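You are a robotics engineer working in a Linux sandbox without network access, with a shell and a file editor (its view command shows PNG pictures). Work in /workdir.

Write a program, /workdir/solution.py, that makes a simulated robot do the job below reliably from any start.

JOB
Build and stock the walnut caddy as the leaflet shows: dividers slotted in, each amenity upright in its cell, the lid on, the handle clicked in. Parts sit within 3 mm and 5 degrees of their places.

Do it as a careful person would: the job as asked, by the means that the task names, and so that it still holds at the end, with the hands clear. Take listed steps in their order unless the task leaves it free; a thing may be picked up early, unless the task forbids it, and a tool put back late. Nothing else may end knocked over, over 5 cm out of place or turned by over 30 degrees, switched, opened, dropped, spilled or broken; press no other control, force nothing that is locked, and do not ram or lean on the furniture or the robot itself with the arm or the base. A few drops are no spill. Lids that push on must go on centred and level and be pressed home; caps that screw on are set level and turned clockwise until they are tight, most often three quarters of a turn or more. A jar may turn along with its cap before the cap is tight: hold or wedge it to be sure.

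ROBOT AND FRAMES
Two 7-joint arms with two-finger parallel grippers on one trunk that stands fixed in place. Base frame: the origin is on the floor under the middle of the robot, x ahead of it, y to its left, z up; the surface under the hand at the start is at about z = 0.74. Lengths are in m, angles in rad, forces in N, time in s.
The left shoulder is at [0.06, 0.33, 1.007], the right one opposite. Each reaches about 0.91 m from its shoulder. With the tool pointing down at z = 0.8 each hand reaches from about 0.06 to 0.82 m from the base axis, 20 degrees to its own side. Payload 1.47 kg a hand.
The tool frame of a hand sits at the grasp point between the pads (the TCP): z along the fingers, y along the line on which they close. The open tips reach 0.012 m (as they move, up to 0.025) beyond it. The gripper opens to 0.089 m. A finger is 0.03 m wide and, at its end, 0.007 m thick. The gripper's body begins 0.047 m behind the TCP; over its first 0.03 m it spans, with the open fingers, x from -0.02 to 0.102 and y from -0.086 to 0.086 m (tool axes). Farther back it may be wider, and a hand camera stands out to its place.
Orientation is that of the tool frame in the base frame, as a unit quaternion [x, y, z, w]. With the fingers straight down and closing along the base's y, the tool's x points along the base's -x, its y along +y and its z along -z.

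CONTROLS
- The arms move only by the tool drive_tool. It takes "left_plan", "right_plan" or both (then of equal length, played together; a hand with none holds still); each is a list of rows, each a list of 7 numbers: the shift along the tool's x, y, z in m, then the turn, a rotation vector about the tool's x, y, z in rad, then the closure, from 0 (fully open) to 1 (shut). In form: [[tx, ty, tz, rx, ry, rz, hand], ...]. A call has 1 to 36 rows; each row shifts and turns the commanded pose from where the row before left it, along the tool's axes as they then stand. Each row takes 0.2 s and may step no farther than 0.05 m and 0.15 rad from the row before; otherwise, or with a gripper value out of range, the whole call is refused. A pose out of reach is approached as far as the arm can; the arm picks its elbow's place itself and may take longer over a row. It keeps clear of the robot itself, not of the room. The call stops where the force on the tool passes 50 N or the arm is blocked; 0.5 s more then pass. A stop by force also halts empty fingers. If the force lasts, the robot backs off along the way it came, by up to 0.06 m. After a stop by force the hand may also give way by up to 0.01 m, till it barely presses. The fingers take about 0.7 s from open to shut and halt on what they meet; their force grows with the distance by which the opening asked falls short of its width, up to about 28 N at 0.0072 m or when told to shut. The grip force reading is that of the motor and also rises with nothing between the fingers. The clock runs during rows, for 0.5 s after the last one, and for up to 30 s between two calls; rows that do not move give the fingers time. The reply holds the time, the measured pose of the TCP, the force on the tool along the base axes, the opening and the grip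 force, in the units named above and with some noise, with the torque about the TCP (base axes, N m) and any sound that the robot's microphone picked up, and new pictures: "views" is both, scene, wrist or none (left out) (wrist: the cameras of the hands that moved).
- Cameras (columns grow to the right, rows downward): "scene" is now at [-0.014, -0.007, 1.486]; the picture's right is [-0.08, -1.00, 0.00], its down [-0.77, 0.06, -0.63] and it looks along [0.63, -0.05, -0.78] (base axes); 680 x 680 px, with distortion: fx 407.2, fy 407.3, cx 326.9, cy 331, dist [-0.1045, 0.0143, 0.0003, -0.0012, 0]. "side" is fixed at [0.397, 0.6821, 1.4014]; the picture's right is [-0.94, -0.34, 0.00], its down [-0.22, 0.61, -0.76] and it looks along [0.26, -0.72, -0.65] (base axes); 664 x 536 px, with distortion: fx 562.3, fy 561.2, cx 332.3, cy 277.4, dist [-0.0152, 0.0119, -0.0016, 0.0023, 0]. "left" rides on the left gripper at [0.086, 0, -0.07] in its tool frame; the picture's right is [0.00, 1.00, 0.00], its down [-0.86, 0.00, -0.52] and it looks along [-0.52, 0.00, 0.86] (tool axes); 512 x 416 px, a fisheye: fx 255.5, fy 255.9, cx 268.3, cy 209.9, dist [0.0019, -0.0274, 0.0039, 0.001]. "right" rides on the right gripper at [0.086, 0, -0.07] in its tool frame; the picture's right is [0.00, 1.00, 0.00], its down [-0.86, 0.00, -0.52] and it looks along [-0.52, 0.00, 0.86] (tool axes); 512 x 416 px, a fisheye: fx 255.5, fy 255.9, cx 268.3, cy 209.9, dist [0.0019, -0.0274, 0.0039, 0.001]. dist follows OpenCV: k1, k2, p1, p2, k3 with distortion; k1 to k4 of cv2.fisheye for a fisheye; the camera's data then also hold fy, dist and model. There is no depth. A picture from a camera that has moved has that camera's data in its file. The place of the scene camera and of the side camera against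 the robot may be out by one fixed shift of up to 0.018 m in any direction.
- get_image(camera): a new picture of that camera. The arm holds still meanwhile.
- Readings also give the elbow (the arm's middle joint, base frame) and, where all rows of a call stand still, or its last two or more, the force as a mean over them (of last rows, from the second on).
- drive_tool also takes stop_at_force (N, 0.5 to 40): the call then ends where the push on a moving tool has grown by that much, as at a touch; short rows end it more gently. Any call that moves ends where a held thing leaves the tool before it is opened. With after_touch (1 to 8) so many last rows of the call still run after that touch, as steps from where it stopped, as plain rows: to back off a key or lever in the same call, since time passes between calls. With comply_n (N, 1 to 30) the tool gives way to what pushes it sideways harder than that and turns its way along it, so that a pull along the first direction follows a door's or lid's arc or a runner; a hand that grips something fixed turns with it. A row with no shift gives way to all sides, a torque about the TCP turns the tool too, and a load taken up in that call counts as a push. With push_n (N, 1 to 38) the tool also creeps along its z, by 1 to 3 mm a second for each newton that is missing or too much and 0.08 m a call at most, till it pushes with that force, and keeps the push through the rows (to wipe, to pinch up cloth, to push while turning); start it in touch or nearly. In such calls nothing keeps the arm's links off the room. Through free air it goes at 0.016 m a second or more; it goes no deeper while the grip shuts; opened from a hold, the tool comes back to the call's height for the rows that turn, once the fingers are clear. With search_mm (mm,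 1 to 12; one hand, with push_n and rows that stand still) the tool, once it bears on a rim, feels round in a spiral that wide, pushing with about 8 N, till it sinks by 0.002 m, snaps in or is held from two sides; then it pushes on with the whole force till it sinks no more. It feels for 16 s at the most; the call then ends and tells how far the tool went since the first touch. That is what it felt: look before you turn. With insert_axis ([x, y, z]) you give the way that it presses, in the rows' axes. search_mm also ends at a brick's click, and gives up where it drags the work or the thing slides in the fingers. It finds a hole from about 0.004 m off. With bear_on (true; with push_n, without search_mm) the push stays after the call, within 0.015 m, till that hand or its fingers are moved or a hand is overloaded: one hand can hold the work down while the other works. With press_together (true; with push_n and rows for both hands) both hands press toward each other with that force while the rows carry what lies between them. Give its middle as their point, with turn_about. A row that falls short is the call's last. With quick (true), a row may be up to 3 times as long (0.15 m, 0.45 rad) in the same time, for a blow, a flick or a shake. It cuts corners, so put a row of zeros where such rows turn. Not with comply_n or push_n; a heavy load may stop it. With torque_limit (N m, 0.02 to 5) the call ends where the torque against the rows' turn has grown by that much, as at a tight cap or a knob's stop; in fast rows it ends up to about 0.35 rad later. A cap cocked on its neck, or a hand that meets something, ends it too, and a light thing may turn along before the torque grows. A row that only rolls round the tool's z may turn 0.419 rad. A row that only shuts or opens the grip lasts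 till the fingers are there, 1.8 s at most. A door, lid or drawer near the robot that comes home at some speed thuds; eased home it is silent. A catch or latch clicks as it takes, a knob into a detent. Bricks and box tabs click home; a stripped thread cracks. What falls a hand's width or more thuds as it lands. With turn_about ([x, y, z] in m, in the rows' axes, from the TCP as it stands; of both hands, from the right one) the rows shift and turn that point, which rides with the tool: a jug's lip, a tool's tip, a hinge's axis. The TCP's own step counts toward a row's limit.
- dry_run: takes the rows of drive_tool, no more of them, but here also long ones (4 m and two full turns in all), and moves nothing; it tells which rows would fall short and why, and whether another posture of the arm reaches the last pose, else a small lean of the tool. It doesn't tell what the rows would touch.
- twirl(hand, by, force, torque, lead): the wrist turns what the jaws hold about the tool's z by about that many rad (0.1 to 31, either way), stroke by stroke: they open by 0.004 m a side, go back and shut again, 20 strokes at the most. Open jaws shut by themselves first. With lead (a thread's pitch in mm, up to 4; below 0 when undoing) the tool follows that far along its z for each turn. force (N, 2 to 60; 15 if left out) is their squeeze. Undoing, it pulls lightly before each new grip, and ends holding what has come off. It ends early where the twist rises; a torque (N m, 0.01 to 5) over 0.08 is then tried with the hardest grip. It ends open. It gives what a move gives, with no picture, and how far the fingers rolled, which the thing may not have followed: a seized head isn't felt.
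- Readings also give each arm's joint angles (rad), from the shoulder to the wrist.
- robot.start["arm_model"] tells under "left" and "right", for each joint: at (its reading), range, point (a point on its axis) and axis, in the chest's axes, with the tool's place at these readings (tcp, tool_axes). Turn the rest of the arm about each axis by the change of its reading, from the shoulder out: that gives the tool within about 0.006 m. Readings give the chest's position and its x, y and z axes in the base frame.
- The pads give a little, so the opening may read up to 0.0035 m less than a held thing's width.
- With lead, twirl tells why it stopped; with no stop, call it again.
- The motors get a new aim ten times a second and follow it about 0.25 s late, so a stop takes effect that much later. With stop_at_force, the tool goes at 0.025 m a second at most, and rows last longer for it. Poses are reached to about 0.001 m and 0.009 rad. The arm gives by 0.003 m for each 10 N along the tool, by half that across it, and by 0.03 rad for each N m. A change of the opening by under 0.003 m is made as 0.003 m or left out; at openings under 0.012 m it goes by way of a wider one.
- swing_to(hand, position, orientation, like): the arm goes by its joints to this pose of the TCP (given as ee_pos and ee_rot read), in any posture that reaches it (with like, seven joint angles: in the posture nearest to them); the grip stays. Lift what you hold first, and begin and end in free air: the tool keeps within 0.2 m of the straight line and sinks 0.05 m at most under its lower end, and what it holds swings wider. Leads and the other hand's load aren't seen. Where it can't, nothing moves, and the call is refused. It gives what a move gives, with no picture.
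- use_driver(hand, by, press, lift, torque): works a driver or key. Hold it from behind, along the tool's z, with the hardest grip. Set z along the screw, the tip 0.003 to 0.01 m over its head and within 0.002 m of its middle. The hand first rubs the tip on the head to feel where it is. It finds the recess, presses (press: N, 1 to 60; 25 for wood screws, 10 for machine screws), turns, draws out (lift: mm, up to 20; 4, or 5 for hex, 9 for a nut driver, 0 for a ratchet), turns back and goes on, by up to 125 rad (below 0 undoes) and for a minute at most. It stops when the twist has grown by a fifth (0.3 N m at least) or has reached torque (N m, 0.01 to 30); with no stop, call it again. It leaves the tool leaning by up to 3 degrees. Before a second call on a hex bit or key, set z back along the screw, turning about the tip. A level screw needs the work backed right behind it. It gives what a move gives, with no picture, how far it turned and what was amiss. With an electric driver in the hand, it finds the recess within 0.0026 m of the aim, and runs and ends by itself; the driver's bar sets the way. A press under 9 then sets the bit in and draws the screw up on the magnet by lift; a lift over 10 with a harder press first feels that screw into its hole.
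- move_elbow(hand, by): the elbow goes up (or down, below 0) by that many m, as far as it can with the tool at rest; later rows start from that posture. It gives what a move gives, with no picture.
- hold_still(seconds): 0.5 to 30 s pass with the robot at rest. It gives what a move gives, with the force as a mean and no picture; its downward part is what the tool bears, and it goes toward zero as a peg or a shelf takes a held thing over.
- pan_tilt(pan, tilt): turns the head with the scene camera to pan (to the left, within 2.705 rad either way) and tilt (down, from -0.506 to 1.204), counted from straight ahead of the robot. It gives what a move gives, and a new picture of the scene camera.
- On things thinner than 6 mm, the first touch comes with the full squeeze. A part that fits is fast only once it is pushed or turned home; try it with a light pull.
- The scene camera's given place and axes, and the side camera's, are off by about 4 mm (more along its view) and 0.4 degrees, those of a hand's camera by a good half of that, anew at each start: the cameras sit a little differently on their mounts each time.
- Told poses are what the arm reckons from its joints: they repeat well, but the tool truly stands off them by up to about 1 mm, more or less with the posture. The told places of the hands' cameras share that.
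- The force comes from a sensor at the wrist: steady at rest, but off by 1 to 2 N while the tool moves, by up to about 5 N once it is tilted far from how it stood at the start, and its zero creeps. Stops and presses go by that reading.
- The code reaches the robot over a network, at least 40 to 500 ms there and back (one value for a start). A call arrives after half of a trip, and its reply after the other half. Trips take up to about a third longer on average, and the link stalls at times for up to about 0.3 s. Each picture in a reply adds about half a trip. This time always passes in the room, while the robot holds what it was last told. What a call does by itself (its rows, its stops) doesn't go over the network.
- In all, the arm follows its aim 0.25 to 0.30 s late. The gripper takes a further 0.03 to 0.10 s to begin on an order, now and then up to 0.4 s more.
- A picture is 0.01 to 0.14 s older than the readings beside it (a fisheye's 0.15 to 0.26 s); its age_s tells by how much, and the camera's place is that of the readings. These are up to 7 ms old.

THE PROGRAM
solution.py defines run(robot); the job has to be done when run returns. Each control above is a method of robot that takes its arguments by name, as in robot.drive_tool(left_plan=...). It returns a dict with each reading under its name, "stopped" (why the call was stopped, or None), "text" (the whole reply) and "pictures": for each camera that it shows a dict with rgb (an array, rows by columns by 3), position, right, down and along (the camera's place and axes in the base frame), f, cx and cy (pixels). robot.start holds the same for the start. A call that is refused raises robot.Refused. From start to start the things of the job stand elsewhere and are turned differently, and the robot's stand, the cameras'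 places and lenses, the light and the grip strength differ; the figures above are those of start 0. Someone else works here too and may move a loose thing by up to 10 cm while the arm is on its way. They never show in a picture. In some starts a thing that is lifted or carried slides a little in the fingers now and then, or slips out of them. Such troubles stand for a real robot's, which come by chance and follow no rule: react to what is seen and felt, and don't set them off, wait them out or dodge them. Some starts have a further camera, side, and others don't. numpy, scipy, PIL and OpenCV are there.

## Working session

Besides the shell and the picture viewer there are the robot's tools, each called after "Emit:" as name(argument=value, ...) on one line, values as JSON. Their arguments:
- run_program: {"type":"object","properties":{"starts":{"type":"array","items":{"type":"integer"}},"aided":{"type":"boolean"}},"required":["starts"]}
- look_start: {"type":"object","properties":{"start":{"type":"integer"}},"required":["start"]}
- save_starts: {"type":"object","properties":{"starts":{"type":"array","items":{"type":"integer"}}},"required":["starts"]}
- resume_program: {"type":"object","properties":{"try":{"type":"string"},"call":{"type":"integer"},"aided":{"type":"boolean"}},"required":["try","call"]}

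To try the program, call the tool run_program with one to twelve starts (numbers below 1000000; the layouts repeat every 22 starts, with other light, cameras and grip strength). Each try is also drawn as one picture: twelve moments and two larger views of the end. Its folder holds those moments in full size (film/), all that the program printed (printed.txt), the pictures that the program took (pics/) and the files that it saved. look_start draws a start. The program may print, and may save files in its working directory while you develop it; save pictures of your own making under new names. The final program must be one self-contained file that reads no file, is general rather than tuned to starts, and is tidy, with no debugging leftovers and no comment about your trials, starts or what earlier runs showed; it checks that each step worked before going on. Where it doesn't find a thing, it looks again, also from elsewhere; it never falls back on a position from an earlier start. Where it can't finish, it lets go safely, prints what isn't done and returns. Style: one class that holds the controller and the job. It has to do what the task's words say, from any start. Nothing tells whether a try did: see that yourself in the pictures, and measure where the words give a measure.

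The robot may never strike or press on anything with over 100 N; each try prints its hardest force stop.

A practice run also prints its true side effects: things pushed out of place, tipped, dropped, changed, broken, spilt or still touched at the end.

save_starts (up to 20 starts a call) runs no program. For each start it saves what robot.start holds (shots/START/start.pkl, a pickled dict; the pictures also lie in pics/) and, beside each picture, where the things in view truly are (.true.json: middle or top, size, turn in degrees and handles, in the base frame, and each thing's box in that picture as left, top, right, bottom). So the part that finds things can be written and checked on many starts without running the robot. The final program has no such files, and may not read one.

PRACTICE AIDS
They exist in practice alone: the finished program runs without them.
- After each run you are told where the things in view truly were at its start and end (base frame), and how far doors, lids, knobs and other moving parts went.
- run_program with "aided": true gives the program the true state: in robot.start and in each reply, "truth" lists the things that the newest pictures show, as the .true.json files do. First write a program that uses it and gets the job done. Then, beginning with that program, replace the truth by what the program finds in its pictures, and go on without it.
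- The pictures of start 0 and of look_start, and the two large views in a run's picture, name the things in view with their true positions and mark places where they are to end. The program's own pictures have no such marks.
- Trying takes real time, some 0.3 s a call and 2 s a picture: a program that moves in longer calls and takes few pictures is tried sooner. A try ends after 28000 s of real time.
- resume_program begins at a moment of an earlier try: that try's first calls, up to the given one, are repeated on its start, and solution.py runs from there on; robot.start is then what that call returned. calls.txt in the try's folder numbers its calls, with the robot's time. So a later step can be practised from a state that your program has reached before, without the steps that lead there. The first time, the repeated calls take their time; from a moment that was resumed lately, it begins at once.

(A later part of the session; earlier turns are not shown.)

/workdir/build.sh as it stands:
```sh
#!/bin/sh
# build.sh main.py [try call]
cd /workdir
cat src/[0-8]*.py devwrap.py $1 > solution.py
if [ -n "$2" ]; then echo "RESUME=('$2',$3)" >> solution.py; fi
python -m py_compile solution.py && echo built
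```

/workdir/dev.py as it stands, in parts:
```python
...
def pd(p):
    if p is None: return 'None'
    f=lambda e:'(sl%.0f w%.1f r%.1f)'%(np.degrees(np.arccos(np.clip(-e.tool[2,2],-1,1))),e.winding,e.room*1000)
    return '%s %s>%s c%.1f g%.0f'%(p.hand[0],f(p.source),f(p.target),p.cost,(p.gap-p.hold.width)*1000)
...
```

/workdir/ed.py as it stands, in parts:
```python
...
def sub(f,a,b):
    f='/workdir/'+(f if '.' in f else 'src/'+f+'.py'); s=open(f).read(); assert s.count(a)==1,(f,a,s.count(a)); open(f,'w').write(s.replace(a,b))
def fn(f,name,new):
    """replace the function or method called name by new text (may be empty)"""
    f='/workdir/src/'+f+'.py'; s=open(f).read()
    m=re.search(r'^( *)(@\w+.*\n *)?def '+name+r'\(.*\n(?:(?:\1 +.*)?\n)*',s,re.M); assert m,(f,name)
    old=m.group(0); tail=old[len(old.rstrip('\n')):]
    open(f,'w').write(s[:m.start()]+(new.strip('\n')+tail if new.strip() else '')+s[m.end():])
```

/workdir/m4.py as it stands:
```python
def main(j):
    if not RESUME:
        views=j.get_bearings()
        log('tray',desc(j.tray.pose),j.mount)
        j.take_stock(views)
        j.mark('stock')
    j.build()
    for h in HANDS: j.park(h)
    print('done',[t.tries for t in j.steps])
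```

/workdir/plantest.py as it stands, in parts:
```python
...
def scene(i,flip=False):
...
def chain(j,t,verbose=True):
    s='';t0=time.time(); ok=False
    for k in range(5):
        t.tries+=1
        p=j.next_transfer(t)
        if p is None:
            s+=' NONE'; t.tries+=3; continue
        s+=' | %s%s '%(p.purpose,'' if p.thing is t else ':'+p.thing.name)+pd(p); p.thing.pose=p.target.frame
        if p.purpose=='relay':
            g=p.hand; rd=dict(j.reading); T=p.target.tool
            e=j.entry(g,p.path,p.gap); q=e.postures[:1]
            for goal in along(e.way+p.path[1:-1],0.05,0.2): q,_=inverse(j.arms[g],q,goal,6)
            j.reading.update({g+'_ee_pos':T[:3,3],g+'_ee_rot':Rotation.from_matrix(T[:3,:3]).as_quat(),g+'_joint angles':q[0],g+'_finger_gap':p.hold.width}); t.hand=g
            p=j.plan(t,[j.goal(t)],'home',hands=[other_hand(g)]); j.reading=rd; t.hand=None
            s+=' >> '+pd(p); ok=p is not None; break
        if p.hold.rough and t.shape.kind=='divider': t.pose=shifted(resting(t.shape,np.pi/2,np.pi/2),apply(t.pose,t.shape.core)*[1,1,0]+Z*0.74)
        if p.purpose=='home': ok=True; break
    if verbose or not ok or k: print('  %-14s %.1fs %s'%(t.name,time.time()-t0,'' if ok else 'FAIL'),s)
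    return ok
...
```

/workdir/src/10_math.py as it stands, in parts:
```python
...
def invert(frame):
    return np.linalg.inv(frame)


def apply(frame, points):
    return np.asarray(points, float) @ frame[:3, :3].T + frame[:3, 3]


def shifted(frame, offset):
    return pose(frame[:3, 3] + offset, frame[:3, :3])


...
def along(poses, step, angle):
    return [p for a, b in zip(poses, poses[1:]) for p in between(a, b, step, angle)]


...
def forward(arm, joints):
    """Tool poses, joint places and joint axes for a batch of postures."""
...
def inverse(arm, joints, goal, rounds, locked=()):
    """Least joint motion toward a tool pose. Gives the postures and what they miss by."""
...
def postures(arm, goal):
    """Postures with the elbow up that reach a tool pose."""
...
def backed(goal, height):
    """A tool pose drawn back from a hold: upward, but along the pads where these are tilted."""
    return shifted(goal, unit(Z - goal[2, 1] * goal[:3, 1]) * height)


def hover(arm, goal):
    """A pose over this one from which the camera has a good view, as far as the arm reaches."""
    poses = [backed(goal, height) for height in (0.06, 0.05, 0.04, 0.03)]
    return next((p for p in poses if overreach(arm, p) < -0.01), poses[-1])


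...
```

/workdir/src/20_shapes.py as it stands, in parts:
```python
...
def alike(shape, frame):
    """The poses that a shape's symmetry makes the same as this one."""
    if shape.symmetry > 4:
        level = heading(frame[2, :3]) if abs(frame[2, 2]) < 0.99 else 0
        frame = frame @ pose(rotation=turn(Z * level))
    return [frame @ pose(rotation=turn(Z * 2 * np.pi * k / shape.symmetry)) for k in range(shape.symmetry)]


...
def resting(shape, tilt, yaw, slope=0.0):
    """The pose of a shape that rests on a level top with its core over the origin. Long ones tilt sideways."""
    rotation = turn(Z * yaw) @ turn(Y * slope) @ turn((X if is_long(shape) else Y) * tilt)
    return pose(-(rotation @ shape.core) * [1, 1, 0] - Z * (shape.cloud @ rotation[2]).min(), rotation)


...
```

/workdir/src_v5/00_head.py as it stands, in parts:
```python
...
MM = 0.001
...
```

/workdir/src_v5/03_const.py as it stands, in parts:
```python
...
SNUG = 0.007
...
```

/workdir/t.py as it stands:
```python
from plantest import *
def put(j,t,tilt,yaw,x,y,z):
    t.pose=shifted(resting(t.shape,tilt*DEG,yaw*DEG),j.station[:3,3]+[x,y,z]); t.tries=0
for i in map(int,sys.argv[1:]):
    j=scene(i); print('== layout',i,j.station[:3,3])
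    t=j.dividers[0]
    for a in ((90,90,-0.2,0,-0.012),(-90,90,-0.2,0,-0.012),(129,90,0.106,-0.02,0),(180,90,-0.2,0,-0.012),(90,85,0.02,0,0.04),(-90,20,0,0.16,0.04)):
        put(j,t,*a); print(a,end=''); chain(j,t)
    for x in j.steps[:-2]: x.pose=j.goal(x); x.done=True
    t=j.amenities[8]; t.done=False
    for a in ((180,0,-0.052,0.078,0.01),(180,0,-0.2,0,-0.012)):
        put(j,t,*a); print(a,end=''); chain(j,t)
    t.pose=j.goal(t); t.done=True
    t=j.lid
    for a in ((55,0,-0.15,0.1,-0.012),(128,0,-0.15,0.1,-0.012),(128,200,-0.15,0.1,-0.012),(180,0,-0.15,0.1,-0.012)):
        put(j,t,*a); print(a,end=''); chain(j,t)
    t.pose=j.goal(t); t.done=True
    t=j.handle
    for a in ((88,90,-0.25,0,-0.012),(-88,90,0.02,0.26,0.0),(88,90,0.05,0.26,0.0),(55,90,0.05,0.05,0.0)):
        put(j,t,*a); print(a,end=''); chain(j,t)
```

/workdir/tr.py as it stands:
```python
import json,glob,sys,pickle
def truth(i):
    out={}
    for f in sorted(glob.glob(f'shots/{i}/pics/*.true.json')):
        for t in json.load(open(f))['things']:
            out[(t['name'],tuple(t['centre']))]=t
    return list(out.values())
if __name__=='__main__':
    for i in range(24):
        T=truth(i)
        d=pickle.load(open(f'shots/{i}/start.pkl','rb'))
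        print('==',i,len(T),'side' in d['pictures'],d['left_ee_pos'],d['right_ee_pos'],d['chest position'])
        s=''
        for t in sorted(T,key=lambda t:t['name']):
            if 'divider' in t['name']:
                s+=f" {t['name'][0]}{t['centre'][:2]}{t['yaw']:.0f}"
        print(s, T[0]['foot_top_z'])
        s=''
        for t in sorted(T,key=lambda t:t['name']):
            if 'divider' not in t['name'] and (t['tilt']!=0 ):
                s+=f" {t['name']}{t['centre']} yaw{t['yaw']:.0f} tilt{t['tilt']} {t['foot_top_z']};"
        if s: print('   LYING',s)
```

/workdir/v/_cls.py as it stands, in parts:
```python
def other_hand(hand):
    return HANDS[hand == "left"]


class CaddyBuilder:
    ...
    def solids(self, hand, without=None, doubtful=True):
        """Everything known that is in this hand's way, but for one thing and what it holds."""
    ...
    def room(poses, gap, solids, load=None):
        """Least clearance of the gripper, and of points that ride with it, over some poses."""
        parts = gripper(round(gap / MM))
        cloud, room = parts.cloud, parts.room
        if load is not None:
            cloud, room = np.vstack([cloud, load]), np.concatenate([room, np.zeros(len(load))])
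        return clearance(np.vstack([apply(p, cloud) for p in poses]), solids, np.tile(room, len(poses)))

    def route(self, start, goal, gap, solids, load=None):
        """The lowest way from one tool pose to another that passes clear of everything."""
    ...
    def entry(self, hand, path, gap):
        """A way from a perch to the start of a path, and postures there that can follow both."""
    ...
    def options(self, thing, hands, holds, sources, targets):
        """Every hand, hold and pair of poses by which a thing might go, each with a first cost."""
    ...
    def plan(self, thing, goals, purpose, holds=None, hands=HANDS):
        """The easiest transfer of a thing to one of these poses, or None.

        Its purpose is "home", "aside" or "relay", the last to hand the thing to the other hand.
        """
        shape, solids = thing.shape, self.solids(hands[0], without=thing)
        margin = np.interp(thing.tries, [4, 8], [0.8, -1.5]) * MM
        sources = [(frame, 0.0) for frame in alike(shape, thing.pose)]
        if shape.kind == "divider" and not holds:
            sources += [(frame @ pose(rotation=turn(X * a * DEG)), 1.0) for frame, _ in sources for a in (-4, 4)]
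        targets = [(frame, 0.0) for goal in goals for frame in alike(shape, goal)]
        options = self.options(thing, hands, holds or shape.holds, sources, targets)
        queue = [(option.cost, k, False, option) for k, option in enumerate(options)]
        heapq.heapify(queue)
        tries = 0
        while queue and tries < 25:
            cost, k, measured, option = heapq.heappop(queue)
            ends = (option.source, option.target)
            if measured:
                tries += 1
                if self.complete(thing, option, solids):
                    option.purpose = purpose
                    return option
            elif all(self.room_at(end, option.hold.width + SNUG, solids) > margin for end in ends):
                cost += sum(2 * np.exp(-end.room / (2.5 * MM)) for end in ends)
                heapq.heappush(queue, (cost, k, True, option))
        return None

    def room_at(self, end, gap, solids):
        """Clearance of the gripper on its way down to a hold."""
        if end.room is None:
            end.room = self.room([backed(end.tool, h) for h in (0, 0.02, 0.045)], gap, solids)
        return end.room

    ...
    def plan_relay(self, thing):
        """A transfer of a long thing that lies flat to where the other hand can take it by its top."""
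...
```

```bash
cd /workdir && cat src/30_vision.py; cat ed.py lg.sh lgf.sh fin.py
```

```text
# ---------------------------------------------------------------- pictures

COARSE = 3
TONE_GRID = (np.sinh(np.linspace(-3, 3, 71)) / 9, np.sinh(np.linspace(-3.4, 2.6, 71)) / 9,
             np.linspace(-2.2, 0.8, 21))


@lru_cache(maxsize=None)
def pixel_rays(lens, height, width):
    """Rays of every third pixel in the camera's axes, and which of them the lens shows."""
    fx, fy, cx, cy, *bend = lens
    pixels = lattice(np.arange(1.0, height + 1, COARSE), np.arange(1.0, width + 1, COARSE))
    flat = (pixels[:, ::-1] - [cx, cy]) / [fx, fy]
    angles = np.linspace(0, 1.4, 200)
    radius = np.linalg.norm(flat, axis=1)
    angle = np.interp(radius, angles * np.polyval([*bend[::-1], 1], angles ** 2), angles)
    rays = np.column_stack([unit(flat) * np.sin(angle)[:, None], np.cos(angle)])
    shown = (radius < 1.03) & (pixels > 4).all(1) & (pixels < [height - 5, width - 5]).all(1)
    return rays, shown, (-(-height // COARSE), -(-width // COARSE))


def make_view(hand, picture, tool_pose, gap):
    axes = np.column_stack([picture["right"], picture["down"], picture["along"]])
    told = pose(picture["position"], Rotation.from_matrix(axes).as_matrix())
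    lens = (picture["f"], picture["fy"], picture["cx"], picture["cy"], *picture["dist"])
    image = cv2.GaussianBlur(np.asarray(picture["rgb"], np.float32), (0, 0), 0.6)
    return Record(hand=hand, image=image, lens=lens, told=told, frame=told, tool=tool_pose, gap=gap)


def project(view, points):
    fx, fy, cx, cy, *bend = view.lens
    local = (points - view.frame[:3, 3]) @ view.frame[:3, :3]
    radius = np.hypot(local[..., 0], local[..., 1]) + 1e-9
    angle = np.arctan2(radius, local[..., 2]).clip(max=1.6)
    scale = angle * np.polyval([*bend[::-1], 1], angle ** 2) / radius
    return local[..., :2] * scale[..., None] * [fx, fy] + [cx, cy]


def lookup(image, pixels, scale=1):
    cells = (pixels + 0.5) / scale
    return image[cells[..., 1].clip(0, image.shape[0] - 1).astype(int),
                 cells[..., 0].clip(0, image.shape[1] - 1).astype(int)]


def sample(image, pixels):
    pixels = pixels.astype(np.float32)
    return cv2.remap(image, pixels[..., 0], pixels[..., 1], cv2.INTER_LINEAR,
                     borderMode=cv2.BORDER_REPLICATE)


def colour_numbers(solids):
    return np.array([list(COLOURS).index(solid.colour) for solid in solids] + [0])


def screen(view, solids):
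    """Notes in the view how far its rays run till they meet the gripper or these solids, and what colour."""
    rays, shown, shape = pixel_rays(view.lens, *view.image.shape[:2])
    eye, rays = view.frame[:3, 3], rays @ view.frame[:3, :3].T
    parts = gripper(round(view.gap / MM)).solids
    own = cast(eye, rays, placed(parts[:1] + parts[5:], view.tool), 1.2 * MM)[0]
    depth, which = cast(eye, rays, solids)
    depth = np.where(shown, np.minimum(own, depth + 4 * MM), 0)
    view.depth = ndimage.minimum_filter(depth.reshape(shape), 3)
    view.behind = colour_numbers(solids)[which].reshape(shape)


def unblocked(view, points, pixels):
    return np.linalg.norm(points - view.frame[:3, 3], axis=-1) < lookup(view.depth, pixels, COARSE)


def tones(image):
    """Red and blue against green, and brightness, all as logarithms."""
    logs = np.log(image + 4)
    return np.stack([logs[..., 0] - logs[..., 1], logs[..., 2] - logs[..., 1], logs.mean(-1)], -1)


def table_tone(views, height):
    """The table's colour in this camera: the commonest tint where the table should show."""
    points = lattice(np.arange(0.22, 0.8, 0.01), spread(0.6, 0.01), [height])
    found = []
    for view in views:
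        screen(view, [])
        pixels = project(view, points)
        found.append(lookup(cv2.blur(view.image, (5, 5)), pixels)[unblocked(view, points, pixels)])
    found = np.vstack(found)
    tints = tones(found)[:, :2]
    alike = np.linalg.norm(tints[::len(tints) // 200 + 1, None] - tints, axis=2) < 0.025
    return np.median(found[alike[alike.sum(1).argmax()]], axis=0)


def balanced(view, table):
    image = cv2.GaussianBlur(view.image, (0, 0), 0.7) * np.float32(120 / table)
    return tones(image) - np.float32([0, 0, np.log(124)])


@lru_cache(maxsize=None)
def palette():
    """How often each colour shows as each cell of a grid of tones; the last row stands for anything else."""
    cells = 100 * lattice(*TONE_GRID)
    density = np.zeros((len(COLOURS), len(cells)))
    for row, clusters in zip(density, COLOURS.values()):
        for share, *middle, a, b, c, ab, ac, bc in clusters:
            scatter = np.array([[1, ab, ac], [ab, 1, bc], [ac, bc, 1]]) * np.outer([a, b, c], [a, b, c])
            scatter += np.diag([1.0, 1.0, 100.0])
            square = ((cells - middle) @ np.linalg.inv(scatter) * (cells - middle)).sum(1)
            row += share * (1 + square / 5) ** -4 / np.sqrt(np.linalg.det(scatter))
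    return np.float32(np.vstack([density, 0.15 * density.sum(0) + 1e-7]))


def likeness(view, colours, pixels):
    """How likely pixels are to show these colours rather than what is known to be there, or another."""
    cells = lookup(view.cells, pixels)
    own = palette()[colours, cells]
    return own / (0.85 * own + 2 * palette()[lookup(view.behind, pixels, COARSE), cells] + palette()[-1, cells])


def classify(view, table):
    tone = balanced(view, table)
    view.cells = np.ravel_multi_index(
        [np.searchsorted((axis[1:] + axis[:-1]) / 2, tone[..., k]) for k, axis in enumerate(TONE_GRID)],
        [len(axis) for axis in TONE_GRID])


# ---------------------------------------------------------------- finding shapes by colour

def silhouette(shape, frame, eye, count):
    """Points on the side of a shape that faces an eye and points just beside it, with their solids."""
    local = apply(invert(frame), eye)
    ahead = unit(shape.middle - local)
    across = unit(np.cross(ahead, X if abs(ahead[0]) < 0.8 else Y))
    basis = np.array([across, np.cross(ahead, across)])
    rays = shape.cloud - local
    span = np.linalg.norm(shape.middle - local)
    flat = rays @ basis.T * (span / np.maximum(rays @ ahead, 0.3 * span))[:, None]
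    low, high = flat.min(0) - 8 * MM, flat.max(0) + 8 * MM
    step = max(1.5 * MM, (high - low).max() / 90)
    grid = [np.arange(a, b, step) for a, b in zip(low, high)]
    rays = unit(lattice(*grid) @ basis + span * ahead)
    depth, which = cast(local, rays, shape.solids)
    empty = (which < 0).reshape(len(grid[0]), -1)
    apart, nearest = ndimage.distance_transform_edt(empty, return_indices=True)
    nearest, apart = np.ravel_multi_index(nearest, empty.shape).ravel(), apart.ravel() * step
    points = apply(frame, local + rays * depth[nearest, None].clip(max=9))
    groups = []
    for group in (apart == 0, (apart > 1.4 * MM) & (apart < 4.6 * MM + step)):
        group = np.random.default_rng(0).permutation(np.flatnonzero(group))[:count]
        groups.append((points[group], which[nearest[group]]))
    return groups


def agreement(views, thing, frame, offsets, count=120):
    """How well the colours in the views agree with a thing at this pose plus each offset."""
    colours = colour_numbers(thing.shape.solids)
    total, weight = np.zeros(len(offsets)), np.full(len(offsets), 0.25)
    centres = apply(frame, thing.shape.middle) + offsets
    for view in views:
        if (lookup(view.depth, project(view, centres), COARSE) == 0).all():
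            continue
        means, shares = [], []
        for points, which in silhouette(thing.shape, frame, view.frame[:3, 3], count):
            points = points + offsets[:, None]
            pixels = project(view, points)
            seen = unblocked(view, points, pixels)
            means.append((likeness(view, colours[which], pixels) * seen).sum(1) / (seen.sum(1) + 2))
            shares.append(seen.sum(1) / max(1, len(which)))
        total += shares[0] * (means[0] - 0.8 * means[1])
        weight += shares[0]
    return total / weight


def likely_spots(views, thing, half, centre):
    """Where a level slice round a centre has a patch of the thing's colours: (x, y, yaw), the likeliest first."""
    step = 3 * MM
    xs, ys = centre[0] + spread(0.33, step), centre[1] + spread(0.6, step)
    points = lattice(xs, ys, centre[2:])
    colours = dict.fromkeys(colour_numbers(thing.shape.solids)[:-1])
    total, weight = 0, 0.5
    for view in views:
        pixels = project(view, points)
        seen = unblocked(view, points, pixels)
        value = sum(share * likeness(view, colour, pixels) for share, colour in zip((1, 0.6), colours))
        total, weight = total + seen * value, weight + seen
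    layer = np.float32(total / weight).reshape(len(xs), len(ys))
    yaws = [0.0] if half[0] < 0.05 else spread(np.pi / 2, 3 * DEG)[1:]
    axis = spread(np.hypot(*half) + 0.015, step)
    scores = []
    for yaw in yaws:
        over = np.abs(lattice(axis, axis) @ turn(Z * yaw)[:2, :2]) - half
        over = over.max(1) if len(yaws) > 1 else np.linalg.norm(over + half, axis=1) - half[0]
        inside, beside = over < 0, (over > 4 * MM) & (over < 0.014)
        kernel = inside / inside.sum() - 0.8 * beside / beside.sum()
        scores.append(cv2.filter2D(layer, -1, np.float32(kernel).reshape(len(axis), -1)))
    best = np.max(scores, 0)
    rows, columns = np.nonzero((best == ndimage.maximum_filter(best, 11)) & (best > 0.05))
    order = np.argsort(-best[rows, columns])[:5]
    return [(xs[i], ys[j], yaws[np.argmax([s[i, j] for s in scores])])
            for i, j in zip(rows[order], columns[order])]


def best_views(views, point, count=4):
    """The nearest views in which nothing hides a point."""
    points = point + lattice(*[spread(0.015, 0.015)] * 2, [0.01])
    merits = [unblocked(view, points, project(view, points)).mean() ** 2
              / np.linalg.norm(point - view.frame[:3, 3]) for view in views]
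    return [views[k] for k in np.argsort(merits)[::-1][:count]]


def climb(views, thing, frame, step, angle, shifts=(X, Y), turns=(Z,)):
    """Shifts and turns a thing, along and about these axes, to where the colours agree best."""
    for _ in range(12):
        offsets = lattice(*[spread(2 * step, step)] * len(shifts)) @ shifts
        centre = apply(frame, thing.shape.middle)
        trials = [frame] + [turned(frame, axis * a, centre) for axis in turns for a in (-angle, angle)]
        scores = np.array([agreement(views, thing, trial, offsets, 150) for trial in trials])
        trial, offset = np.unravel_index(scores.argmax(), scores.shape)
        frame = shifted(trials[trial], offsets[offset])
        if scores.max() < scores[0].max() + 0.01:
            step, angle = step / 2, angle / 2
        if step < 0.6 * MM:
            break
    return frame, scores.max()


# ---------------------------------------------------------------- fitting shapes to edges

def outline(shape, frame, eye):
    """The edges and side lines of a shape that an eye sees: points and directions."""
    local = apply(invert(frame), eye)
    edges = [shape.edges]
    for solid in shape.solids:
        if solid.round and solid.half[2] > 3.6 * MM:
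            radius, half = solid.half[0] / MM, solid.half[2] / MM - 1
            seen = apply(invert(solid.frame), local) / MM
            opening = np.arccos(min(1.0, radius / np.hypot(seen[0], seen[1])))
            for angle in heading(seen) + np.array([-opening, opening]):
                x, y = radius * np.cos(angle), radius * np.sin(angle)
                side = line((x, y, -half), (x, y, half))
                edges.append(np.hstack([apply(solid.frame, side[:, :3]), side[:, 3:] @ solid.frame[:3, :3].T]))
    edges = np.vstack(edges)
    rays = edges[:, :3] - local
    edges = edges[cast(local, unit(rays), shape.solids, -1.1 * MM)[0] > np.linalg.norm(rays, axis=1)]
    return apply(frame, edges[:, :3]), edges[:, 3:] @ frame[:3, :3].T


def edge_offsets(view, pixels, normals, reach):
    """Offset along each normal to the likeliest edge within reach, and whether there is one."""
    steps = np.arange(-reach - 1.5, reach + 1.6, 0.5)
    tangents = normals[:, ::-1] * [1, -1]
    track = pixels[:, None] + steps[:, None] * normals[:, None]
    profile = sum(sample(view.image, track + k * tangents[:, None]) for k in (-1.2, 0, 1.2)) / 3
    slope = np.linalg.norm(profile[:, 2:] - profile[:, :-2], axis=2)
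    peak = (slope[:, 1:-1] >= slope[:, :-2]) & (slope[:, 1:-1] > slope[:, 2:]) & (slope[:, 1:-1] > 3)
    merit = peak * np.sqrt(slope[:, 1:-1]) * np.exp(-0.5 * (steps[2:-2] / reach) ** 2)
    best, rows = merit.argmax(1), np.arange(len(pixels))
    before, at, after = (slope[rows, best + k] for k in range(3))
    offsets = steps[best + 2] + 0.25 * (before - after) / np.minimum(before - 2 * at + after, -1e-6)
    return offsets, merit.max(1) > 0


def edge_evidence(view, shape, frame, reach):
    """Outline points, how their pixels move across the edge with them, and how far they should."""
    points, directions = outline(shape, frame, view.frame[:3, 3])
    pixels = project(view, points)
    keep = unblocked(view, points, pixels)
    points, directions, pixels = points[keep], directions[keep], pixels[keep]
    if not len(points):
        return points, points, np.zeros(0), np.zeros(0, bool)
    rates = (project(view, points[:, None] + 1e-5 * np.eye(3)) - pixels[:, None]) / 1e-5
    normals = unit(np.einsum("ni,nij->nj", directions, rates))[:, ::-1] * [1, -1]
    return (points, np.einsum("nij,nj->ni", rates, normals), *edge_offsets(view, pixels, normals, reach))


def fit_edges(views, shape, frame, slack, axes=np.eye(3), reaches=(4, 3, 2, 1.5), mount=None):
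    """Moves a shape onto the edges in the views.

    slack holds how far it may shift along and turn about the axes. With mount, the camera's error
    on its hand is fitted too. Gives the pose, the share of the outline that lies on edges, and
    that error.
    """
    mount_slack = [4 * MM] * 3 + [0.008] * 3 if mount is not None else [1e-7] * 6
    wobble = [0.3 * MM if len(views) > 1 else 1e-7] * (3 * len(views))
    prior = np.diag(np.array([*slack, *mount_slack, *wobble]) ** -2.0)
    state, start, centre = np.zeros(len(prior)), frame, apply(frame, shape.middle)
    if mount is not None:
        state[6:12] = mount
    for reach in reaches:
        rows, wanted, count = [], [], 0
        for k, view in enumerate(views):
            own = slice(12 + 3 * k, 15 + 3 * k)
            points, rates, offsets, found = edge_evidence(view, shape, shifted(frame, state[own]), reach)
            row = np.zeros((len(points), len(state)))
            row[:, :3], row[:, 3:6] = rates @ axes, np.cross(points - centre, rates) @ axes
            row[:, 6:9] = -rates @ view.frame[:3, :3]
            row[:, 9:12] = -np.cross(points - view.frame[:3, 3], rates) @ view.frame[:3, :3]
            row[:, own] = rates
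            rows.append(row[found])
            wanted.append(offsets[found])
            count += len(points)
        rows, wanted, step = np.vstack(rows), np.concatenate(wanted), 0 * state
        for _ in range(8):
            weights = 1 / (1 + ((rows @ step - wanted) / max(0.35, 0.2 * reach)) ** 2)
            step = np.linalg.solve(rows.T @ (rows * weights[:, None]) + prior,
                                   rows.T @ (weights * wanted) - prior @ state)
        state = state + step
        frame = shifted(turned(start, axes @ state[3:6], centre), axes @ state[:3])
        if mount is not None:
            for view in views:
                view.frame = view.told @ pose(state[6:9], turn(state[9:12]))
    support = (np.abs(rows @ step - wanted) < 0.8).sum() / (count + 20)
    return frame, support, state[6:12]


def merit(views, thing, frame, support):
    """How well the pictures bear out a pose: about 1.2 when they do, under 0.6 when they don't."""
    return agreement(views, thing, frame, np.zeros((1, 3)), 400)[0] + 0.6 * support


def is_round_upright(shape, frame):
    return shape.symmetry > 4 and abs(frame[2, 2]) > 0.99


def settle(views, thing, frame):
    """Fits a thing to the edges that stays at its height and tilt. Gives its pose and merit."""
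    lean, rise = 0.003 if abs(frame[2, 2]) > 0.99 else 0.02, MM if len(views) > 1 else 0.05 * MM
    slack = [4 * MM, 4 * MM, rise, lean, lean, 1e-5 if is_round_upright(thing.shape, frame) else 0.1]
    frame, support, _ = fit_edges(views, thing.shape, frame, slack)
    return frame, merit(views, thing, frame, support)


def refine(views, thing, frame):
    """Like settle, for a thing that may be some way off."""
    turns = [] if is_round_upright(thing.shape, frame) else [Z]
    angle = 1.5 * DEG if is_long(thing.shape) else 8 * DEG
    return settle(views, thing, climb(views, thing, frame, 2 * MM, angle, turns=turns)[0])


def refine_freely(views, thing, frame):
    """Fits a thing that may lean on something. It has to fit clearly better to count as much."""
    half = thing.shape.half
    angles = np.minimum(0.25, 9 * MM / np.sqrt(half @ half - half ** 2))
    frame, _ = climb(views, thing, frame, 3 * MM, 1.0, np.eye(3), frame[:3, :3].T * angles[:, None])
    frame, support, _ = fit_edges(views, thing.shape, frame, [3 * MM] * 3 + [0.1] * 3)
    return frame, merit(views, thing, frame, support) - 0.08


def contrast(views, shape, frame):
    """How clearly a shape's marks show at a pose: over 1 if they are there, None if they are out of sight."""
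    points, found = apply(frame, shape.marks.points), []
    for view in views:
        rays, pixels = view.frame[:3, 3] - points, project(view, points)
        facing = (unit(rays) @ frame[:3, :3] * shape.marks.normals).sum(1) > 0.55
        seen = facing & unblocked(view, points, pixels) & (np.linalg.norm(rays, axis=1) < 0.25)
        if seen.sum() > 0.9 * facing.sum():
            logs = np.log(view.image.mean(2) + 4)
            detail = np.abs(cv2.GaussianBlur(logs, (0, 0), 1.0) - cv2.GaussianBlur(logs, (0, 0), 2.5))
            found.append(np.median(lookup(detail, pixels[seen])))
    return np.median(found) / shape.marks.level if found else None


def right_way_up(views, shape, frame):
    """This pose or the upended one, as the marks tell; None if they are out of sight in both."""
    own, other = (contrast(views, shape, trial) for trial in (frame, upended(shape, frame)))
    log("   marks", own, other)
    if own is None and other is None:
        return None
    return upended(shape, frame) if (other or 1) > 1.12 * (own or 1) else frame
import re
def sub(f,a,b):
    f='/workdir/'+(f if '.' in f else 'src/'+f+'.py'); s=open(f).read(); assert s.count(a)==1,(f,a,s.count(a)); open(f,'w').write(s.replace(a,b))
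def fn(f,name,new):
    """replace the function or method called name by new text (may be empty)"""
    f='/workdir/src/'+f+'.py'; s=open(f).read()
    m=re.search(r'^( *)(@\w+.*\n *)?def '+name+r'\(.*\n(?:(?:\1 +.*)?\n)*',s,re.M); assert m,(f,name)
    old=m.group(0); tail=old[len(old.rstrip('\n')):]
    open(f,'w').write(s[:m.start()]+(new.strip('\n')+tail if new.strip() else '')+s[m.end():])
#!/bin/sh
# compact log: lg.sh run [from-regex] [to-regex]
sed -n "/${2:-mark stock}/,/${3:-== end}/p" runs/$1/log.txt | grep -v '^   tray' | awk '!/^  #/ || /heard|left the tool|reach|blocked|passed/' | sed -E 's/stopped in row [0-9]+ \((left|right) hand\): the force on the tool changed[^|]*got/STOP/g; s/ az -?[0-9]+//; s/e\[[^]]*\]//' | cut -c1-${W:-150}
#!/bin/sh
# full log, compacted: lgf.sh run from-regex to-regex
sed -n "/$2/,/${3:-== end}/p" runs/$1/log.txt | sed -E 's/stopped in row [0-9]+ \((left|right) hand\): the force on the tool changed[^|]*got/STOP/g; s/ \[[-0-9., ]{35,}\]$//; s/ az -?[0-9]+//; s/, /,/g; s/ drive//; s/gap //; s/ +$//' | cut -c1-${W:-150} | head -${N:-60}
"""true end state of aided runs against the plan"""
from dev import *
for run in sys.argv[1:]:
    M=pickle.load(open(f'runs/{run}/metas.pkl','rb')); T={}; D=[]
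    for n,m in M['metas'].items():
        for t in m['truth'] or []: T[t['name']]=t
        d=[t['centre'] for t in m['truth'] or [] if 'divider' in t['name']]
        if len(d)==5: D=d
    j=fresh(); c=np.mean(D,0); s=''
    for t in j.amenities[:11]:
        k=next(v for n,v in T.items() if n.startswith(t.name)); e=(np.array(k['centre'])-c-t.place[:3,3])[:2]*1000
        s+=' %s %.1f%s'%(t.name[:4],np.hypot(*e),' TILT %d'%k['tilt'] if k['tilt'] else '')
    print(run,s)
```

```bash
cd /workdir && cat > t3.py <<'E'
from plantest import *
j=scene(0); t=j.dividers[0]
t.pose=shifted(resting(t.shape,np.pi/2,np.pi/2),j.station[:3,3]+[-0.2,0,-0.012]); t.tries=1
p=j.plan_relay(t); print(pd(p)); print(p.target.tool, p.target.frame)
t.pose=p.target.frame
g=p.hand; T=p.target.tool
e=j.entry(g,p.path,p.gap); q=e.postures[:1]
for goal in along(e.way+p.path[1:-1],0.05,0.2): q,_=inverse(j.arms[g],q,goal,6)
j.reading.update({g+'_ee_pos':T[:3,3],g+'_ee_rot':Rotation.from_matrix(T[:3,:3]).as_quat(),g+'_joint angles':q[0],g+'_finger_gap':p.hold.width}); t.hand=g
print(forward(j.arms[g],q)[1][0])
h=other_hand(g); solids=j.solids(h,without=t)
shape=t.shape
sources=[(f,0.) for f in alike(shape,t.pose)]; targets=[(f,0.) for f in alike(shape,j.goal(t))]
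op=j.options(t,[h],shape.holds,sources,targets); print(len(op))
for o in sorted(op,key=lambda o:o.cost)[:8]:
    r=[j.room_at(e,o.hold.width+SNUG,solids) for e in (o.source,o.target)]
    way=j.route(o.source.tool,o.target.tool,o.hold.width,solids,apply(invert(o.hold.tool),shape.cloud))
    print(round(o.cost,2),np.round(r,4),o.source.winding,way is not None, j.room([o.source.tool],0.004,solids), j.room([o.source.tool],0.004,solids,apply(invert(o.hold.tool),shape.cloud)))
E
python t3.py
```

```text
l (sl0 w5.4 r3.0)>(sl45 w3.4 r30.0) c2.2 g22
[[ 1.     -0.     -0.      0.5   ]
 [-0.     -0.7071 -0.7071  0.0178]
 [-0.      0.7071 -0.7071  0.9778]
 [ 0.      0.      0.      1.    ]] [[-1.     -0.      0.      0.45  ]
 [ 0.     -0.7071 -0.7071  0.0106]
 [ 0.     -0.7071  0.7071  0.9494]
 [ 0.      0.      0.      1.    ]]
[[0.0599 0.3302 1.0069]
 [0.0599 0.3302 1.0069]
 [0.0727 0.3136 1.2991]
 [0.1214 0.2945 1.2959]
 [0.4264 0.1789 1.1658]
 [0.4264 0.1789 1.1658]
 [0.5    0.1237 1.0837]]
51
1.9 [ 0.0103 -0.0465] 3.4844683579432916 False 0.01025071137808717 -7.068998164605489e-17
2.1 [ 0.0103 -0.0465] 3.4844683579432916 False 0.01025071137808717 -7.068998164605489e-17
2.21 [ 0.0103 -0.0465] 0.3428757043534989 False 0.01025071137808717 -7.32920668600201e-17
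2.22 [ 0.0011 -0.053 ] 3.4482724001575646 False 0.0013124306565285406 -7.068998164605489e-17
2.26 [ 0.0204 -0.0178] 3.569387329361439 False 0.023216093769214862 -6.982261990806649e-17
2.42 [ 0.0011 -0.0178] 3.4482724001575646 False 0.0013124306565285406 -7.068998164605489e-17
2.44 [ 0.0204 -0.053 ] 3.569387329361439 False 0.023216093769214862 -6.982261990806649e-17
2.46 [ 0.0204 -0.053 ] 0.4277946757716461 False 0.02321609376921486 -7.589415207398531e-17
```

```bash
cd /workdir && python - <<'E'
from ed import *
sub('60_plan','''        shape, solids = thing.shape, self.solids(hands[0], without=thing)
''','''        shape, present = thing.shape, self.solids(hands[0], without=thing)
        later = self.solids(thing.hand or hands[0], without=thing)
''')
sub('60_plan','''            ends = (option.source, option.target)
            if measured:
                tries += 1
                if self.complete(thing, option, solids):
                    option.purpose = purpose
                    return option
            elif all(self.room_at(end, option.hold.width + SNUG, solids) > margin for end in ends):
                cost += sum(2 * np.exp(-end.room / (2.5 * MM)) for end in ends)
''','''            ends = ((option.source, present), (option.target, later))
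            if measured:
                tries += 1
                if self.complete(option, present, later):
                    option.purpose = purpose
                    return option
            elif all(self.room_at(end, option.hold.width + SNUG, solids) > margin for end, solids in ends):
                cost += sum(2 * np.exp(-end.room / (2.5 * MM)) for end, _ in ends)
''')
fn('60_plan','complete','''
    def complete(self, option, present, later):
        """Adds the whole path and the opening to an option. Tells whether the arm can follow it."""
        arm, width = self.arms[option.hand], option.hold.width
        start, end = option.source.tool, option.target.tool
        way = self.route(start, end, width, later, apply(invert(option.hold.tool), option.thing.shape.cloud))
        if way is None:
            return False
        descent = [backed(start, h) for h in (0, 0.02, 0.045)]
        option.gap = next((width + extra for extra in (0.022, 0.014)
                           if self.room(descent, width + extra, present) > min(5 * MM, option.source.room)),
                          width + SNUG)
        option.path = [hover(arm, start), *way, hover(arm, end)]
        return self.entry(option.hand, option.path, option.gap) is not None
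''')
E
sed -i "s/s+=' >> '+pd(p); ok=p is not None; break/s+=' >> '+(pd(p) if p else 'None'); ok=p is not None; break/" plantest.py; head -30 dev.py; time python t.py 0 14 2>&1 | cut -c1-260
```

```text
import glob,json,pickle,os,sys,time
for _f in sorted(glob.glob('/workdir/src/[0-4]*.py')): exec(compile(open(_f).read(),_f,'exec'))
np.set_printoptions(precision=4,suppress=True,linewidth=200)
MOUNT=pose([0.086,0,-0.07],Rotation.from_matrix(np.array([[0,1,0],[-0.8556,0,-0.5176],[-0.5176,0,0.8556]]).T).as_matrix())
def loadview(f,gap=0.0888,err=None):
    d=json.load(open(f+'.json')); d['rgb']=cv2.imread(f+'.png')[...,::-1].copy()
    v=make_view(f.split('_')[-1],d,None,gap); v.tool=v.told@invert(MOUNT); v.name=f; v.rgb=d['rgb']
    if err is not None: v.frame=v.told@pose(err[:3],turn(err[3:]))
    return v
def canvas(v,scale=2,gamma=0.7):
    im=255*(np.clip(v.image,0,255)/255.)**gamma
    return cv2.resize(im.astype(np.uint8),None,fx=scale,fy=scale,interpolation=cv2.INTER_CUBIC)
def dots(im,v,P,scale=2,col=(255,255,0),r=8):
    for u in (project(v,P)+0.5)*scale-0.5:
        cv2.circle(im,(int(round(u[0]*16)),int(round(u[1]*16))),r,col,-1,cv2.LINE_AA,4)
    return im
def show(ims,out='/workdir/v/a.png',cols=2,rot=False):
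    ims=[cv2.rotate(i,cv2.ROTATE_180) if rot else i for i in ims]
    while len(ims)%cols: ims.append(ims[0]*0)
    cv2.imwrite(out,np.vstack([np.hstack(ims[i:i+cols]) for i in range(0,len(ims),cols)])[...,::-1])
def desc(T):
    if T is None: return 'None'
    z=T[:3,2]; return '[%.4f %.4f %.4f] tilt %.1f az %.0f yaw %.1f'%(*T[:3,3],np.degrees(np.arccos(np.clip(z[2],-1,1))),np.degrees(heading(z)),np.degrees(heading(T[:3,0])))
def pd(p):
    if p is None: return 'None'
    f=lambda e:'(sl%.0f w%.1f r%.1f)'%(np.degrees(np.arccos(np.clip(-e.tool[2,2],-1,1))),e.winding,e.room*1000)
    return '%s %s>%s c%.1f g%.0f'%(p.hand[0],f(p.source),f(p.target),p.cost,(p.gap-p.hold.width)*1000)
def true_pose(t,sh):
    R=turn(Z*t['yaw']*DEG)@turn(X*t['tilt']*DEG)
    if sh.kind=='carton' and t['tilt']>45: R=turn(Z*t['yaw']*DEG)@turn(Y*t['tilt']*DEG)
== layout 0 [0.558 0.055 0.752]
(90, 90, -0.2, 0, -0.012)  long divider   0.4s   | relay l (sl0 w5.4 r3.0)>(sl45 w3.4 r30.0) c2.2 g22 >> r (sl47 w3.6 r20.4)>(sl15 w2.2 r8.8) c2.3 g22
(-90, 90, -0.2, 0, -0.012)  long divider   0.4s   | relay l (sl0 w2.4 r3.0)>(sl45 w3.4 r30.0) c2.0 g22 >> r (sl47 w3.6 r20.4)>(sl15 w2.2 r8.8) c2.3 g22
(129, 90, 0.106, -0.02, 0)  long divider   5.8s FAIL  | aside:shaving foam r (sl0 w1.8 r15.4)>(sl0 w1.9 r30.0) c0.1 g22 | aside:long divider l (sl0 w2.0 r2.2)>(sl0 w2.2 r2.2) c1.7 g22 NONE NONE NONE
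(180, 90, -0.2, 0, -0.012)  long divider   2.7s   | aside l (sl0 w2.3 r12.9)>(sl25 w2.9 r8.3) c3.9 g22 | relay r (sl0 w5.3 r3.0)>(sl45 w3.5 r30.0) c2.2 g22 >> l (sl47 w3.4 r20.4)>(sl15 w2.2 r8.8) c2.2 g22
(90, 85, 0.02, 0, 0.04)  long divider   0.3s   | relay l (sl0 w5.0 r19.5)>(sl45 w3.5 r30.0) c0.4 g22 >> r (sl47 w3.6 r20.4)>(sl15 w2.2 r8.8) c2.3 g22
(-90, 20, 0, 0.16, 0.04)  long divider   0.4s   | relay l (sl0 w0.6 r1.6)>(sl45 w3.5 r30.0) c0.5 g7 >> r (sl47 w3.6 r20.4)>(sl15 w2.2 r8.8) c2.3 g22
(180, 0, -0.052, 0.078, 0.01)  face scrub     4.2s   | aside l (sl0 w1.2 r2.3)>(sl0 w1.2 r30.0) c0.6 g7 | aside l (sl35 w0.9 r19.3)>(sl55 w1.0 r5.9) c2.9 g22 | aside l (sl35 w1.8 r6.1)>(sl55 w1.8 r11.7) c2.9 g22 | home l (sl0 w1.2 r30.0)>(sl0 w1.2 r2.3) c0.1 g
(180, 0, -0.2, 0, -0.012)  face scrub     2.5s   | aside r (sl35 w0.9 r19.3)>(sl55 w1.0 r5.9) c2.9 g22 | aside r (sl35 w1.8 r6.1)>(sl55 w1.8 r11.7) c2.9 g22 | home l (sl0 w1.2 r30.0)>(sl0 w1.2 r2.3) c0.1 g22
(55, 0, -0.15, 0.1, -0.012)  lid            0.6s   | aside r (sl20 w1.1 r9.0)>(sl20 w2.5 r9.0) c2.1 g22 | home r (sl35 w2.0 r14.7)>(sl20 w1.8 r7.0) c1.3 g22
(128, 0, -0.15, 0.1, -0.012)  lid            1.3s   | aside r (sl2 w1.0 r12.9)>(sl2 w2.4 r12.9) c1.4 g22 | aside l (sl38 w2.6 r4.9)>(sl35 w2.2 r5.9) c2.9 g22 | home r (sl35 w2.0 r14.7)>(sl20 w1.8 r7.0) c1.3 g22
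(128, 200, -0.15, 0.1, -0.012)  lid            0.8s   | aside r (sl38 w0.8 r4.9)>(sl35 w0.7 r5.9) c2.7 g22 | home l (sl35 w1.3 r14.7)>(sl20 w1.3 r7.0) c1.2 g22
(180, 0, -0.15, 0.1, -0.012)  lid            1.1s   | aside l (sl25 w0.6 r9.2)>(sl27 w0.7 r7.0) c2.1 g22 | aside l (sl38 w1.2 r4.9)>(sl35 w1.1 r5.9) c2.7 g22 | home l (sl35 w1.8 r14.7)>(sl20 w1.8 r7.0) c1.3 g22
(88, 90, -0.25, 0, -0.012)  handle         0.8s   | relay l (sl2 w5.5 r3.4)>(sl45 w3.5 r30.0) c1.2 g22 >> r (sl57 w3.4 r11.2)>(sl12 w5.4 r30.0) c3.0 g22
(-88, 90, 0.02, 0.26, 0.0)  handle         1.2s   NONE | relay l (sl2 w1.7 r0.4)>(sl45 w3.5 r30.0) c0.6 g7 >> r (sl57 w3.4 r10.6)>(sl12 w5.4 r30.0) c3.0 g22
(88, 90, 0.05, 0.26, 0.0)  handle         0.8s   | relay l (sl2 w4.7 r3.4)>(sl45 w3.5 r30.0) c1.0 g22 >> r (sl57 w3.4 r11.2)>(sl12 w5.4 r30.0) c3.0 g22
(55, 90, 0.05, 0.05, 0.0)  handle         2.2s FAIL  NONE NONE NONE NONE NONE
== layout 14 [0.608 0.155 0.752]
(90, 90, -0.2, 0, -0.012)  long divider   0.3s   | relay l (sl0 w5.1 r3.0)>(sl45 w3.4 r30.0) c2.1 g22 >> r (sl47 w3.6 r20.4)>(sl15 w2.2 r8.8) c2.3 g22
(-90, 90, -0.2, 0, -0.012)  long divider   0.3s   | relay l (sl0 w2.1 r3.0)>(sl45 w3.4 r30.0) c2.0 g22 >> r (sl47 w3.6 r20.4)>(sl15 w2.2 r8.8) c2.3 g22
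(129, 90, 0.106, -0.02, 0)  long divider   11.7s FAIL  | aside:shaving foam r (sl10 w3.3 r30.0)>(sl10 w3.0 r30.0) c0.6 g22 NONE NONE NONE NONE
(180, 90, -0.2, 0, -0.012)  long divider   2.8s   | aside l (sl0 w2.0 r14.2)>(sl25 w2.8 r8.3) c3.9 g22 | relay r (sl0 w5.1 r3.0)>(sl45 w3.4 r30.0) c2.2 g22 >> l (sl47 w3.6 r20.4)>(sl15 w1.8 r8.8) c2.3 g22
(90, 85, 0.02, 0, 0.04)  long divider   0.2s   | relay l (sl0 w4.8 r19.5)>(sl45 w3.5 r30.0) c0.4 g22 >> r (sl47 w3.6 r20.4)>(sl15 w2.2 r8.8) c2.3 g22
(-90, 20, 0, 0.16, 0.04)  long divider   0.9s   | aside l (sl0 w3.5 r6.5)>(sl0 w2.7 r3.0) c0.8 g7 | relay r (sl0 w5.3 r3.0)>(sl45 w3.5 r30.0) c2.2 g22 >> l (sl47 w3.4 r20.4)>(sl15 w2.0 r8.8) c2.3 g22
(180, 0, -0.052, 0.078, 0.01)  face scrub     3.3s   | aside l (sl0 w1.0 r2.3)>(sl0 w1.0 r30.0) c0.6 g7 | aside r (sl35 w0.8 r19.3)>(sl55 w0.9 r5.9) c2.9 g22 | aside r (sl35 w1.7 r6.1)>(sl55 w1.6 r11.7) c2.9 g22 | home l (sl0 w0.8 r30.0)>(sl0 w1.0 r2.3) c0.1 g
(180, 0, -0.2, 0, -0.012)  face scrub     1.8s   | aside r (sl35 w0.9 r19.3)>(sl55 w0.9 r5.9) c2.9 g22 | aside r (sl35 w1.7 r6.1)>(sl55 w1.6 r11.7) c2.9 g22 | home l (sl0 w0.8 r30.0)>(sl0 w1.0 r2.3) c0.1 g22
(55, 0, -0.15, 0.1, -0.012)  lid            0.5s   | aside r (sl20 w1.1 r9.0)>(sl20 w2.5 r9.0) c2.1 g22 | home r (sl35 w2.1 r14.7)>(sl20 w1.9 r7.0) c1.3 g22
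(128, 0, -0.15, 0.1, -0.012)  lid            1.0s   | aside l (sl2 w3.3 r12.9)>(sl2 w2.4 r12.9) c1.4 g22 | aside r (sl38 w2.1 r4.9)>(sl35 w2.6 r5.9) c2.9 g22 | home r (sl35 w2.1 r14.7)>(sl20 w1.9 r7.0) c1.3 g22
(128, 200, -0.15, 0.1, -0.012)  lid            0.7s   | aside r (sl38 w0.8 r4.9)>(sl35 w0.7 r5.9) c2.7 g22 | home l (sl35 w1.1 r14.7)>(sl20 w1.1 r7.0) c1.2 g22
(180, 0, -0.15, 0.1, -0.012)  lid            1.1s   | aside r (sl25 w0.8 r9.2)>(sl27 w0.7 r7.0) c2.1 g22 | aside l (sl38 w1.1 r4.9)>(sl35 w1.1 r5.9) c2.7 g22 | home l (sl35 w1.7 r14.7)>(sl20 w1.6 r7.0) c1.3 g22
(88, 90, -0.25, 0, -0.012)  handle         0.4s FAIL  | relay l (sl2 w5.1 r3.4)>(sl45 w3.5 r30.0) c1.1 g22 >> None
(-88, 90, 0.02, 0.26, 0.0)  handle         0.9s FAIL  NONE | relay l (sl2 w1.5 r0.4)>(sl45 w3.5 r30.0) c0.6 g7 >> None
(88, 90, 0.05, 0.26, 0.0)  handle         0.5s FAIL  | relay l (sl2 w4.5 r3.4)>(sl45 w3.5 r30.0) c1.0 g22 >> None
(55, 90, 0.05, 0.05, 0.0)  handle         1.7s FAIL  NONE NONE NONE NONE NONE
real	0m54.047s
user	0m52.585s
sys	0m0.356s
```

```bash
cd /workdir && ./build.sh m4.py
```

```text
built
```

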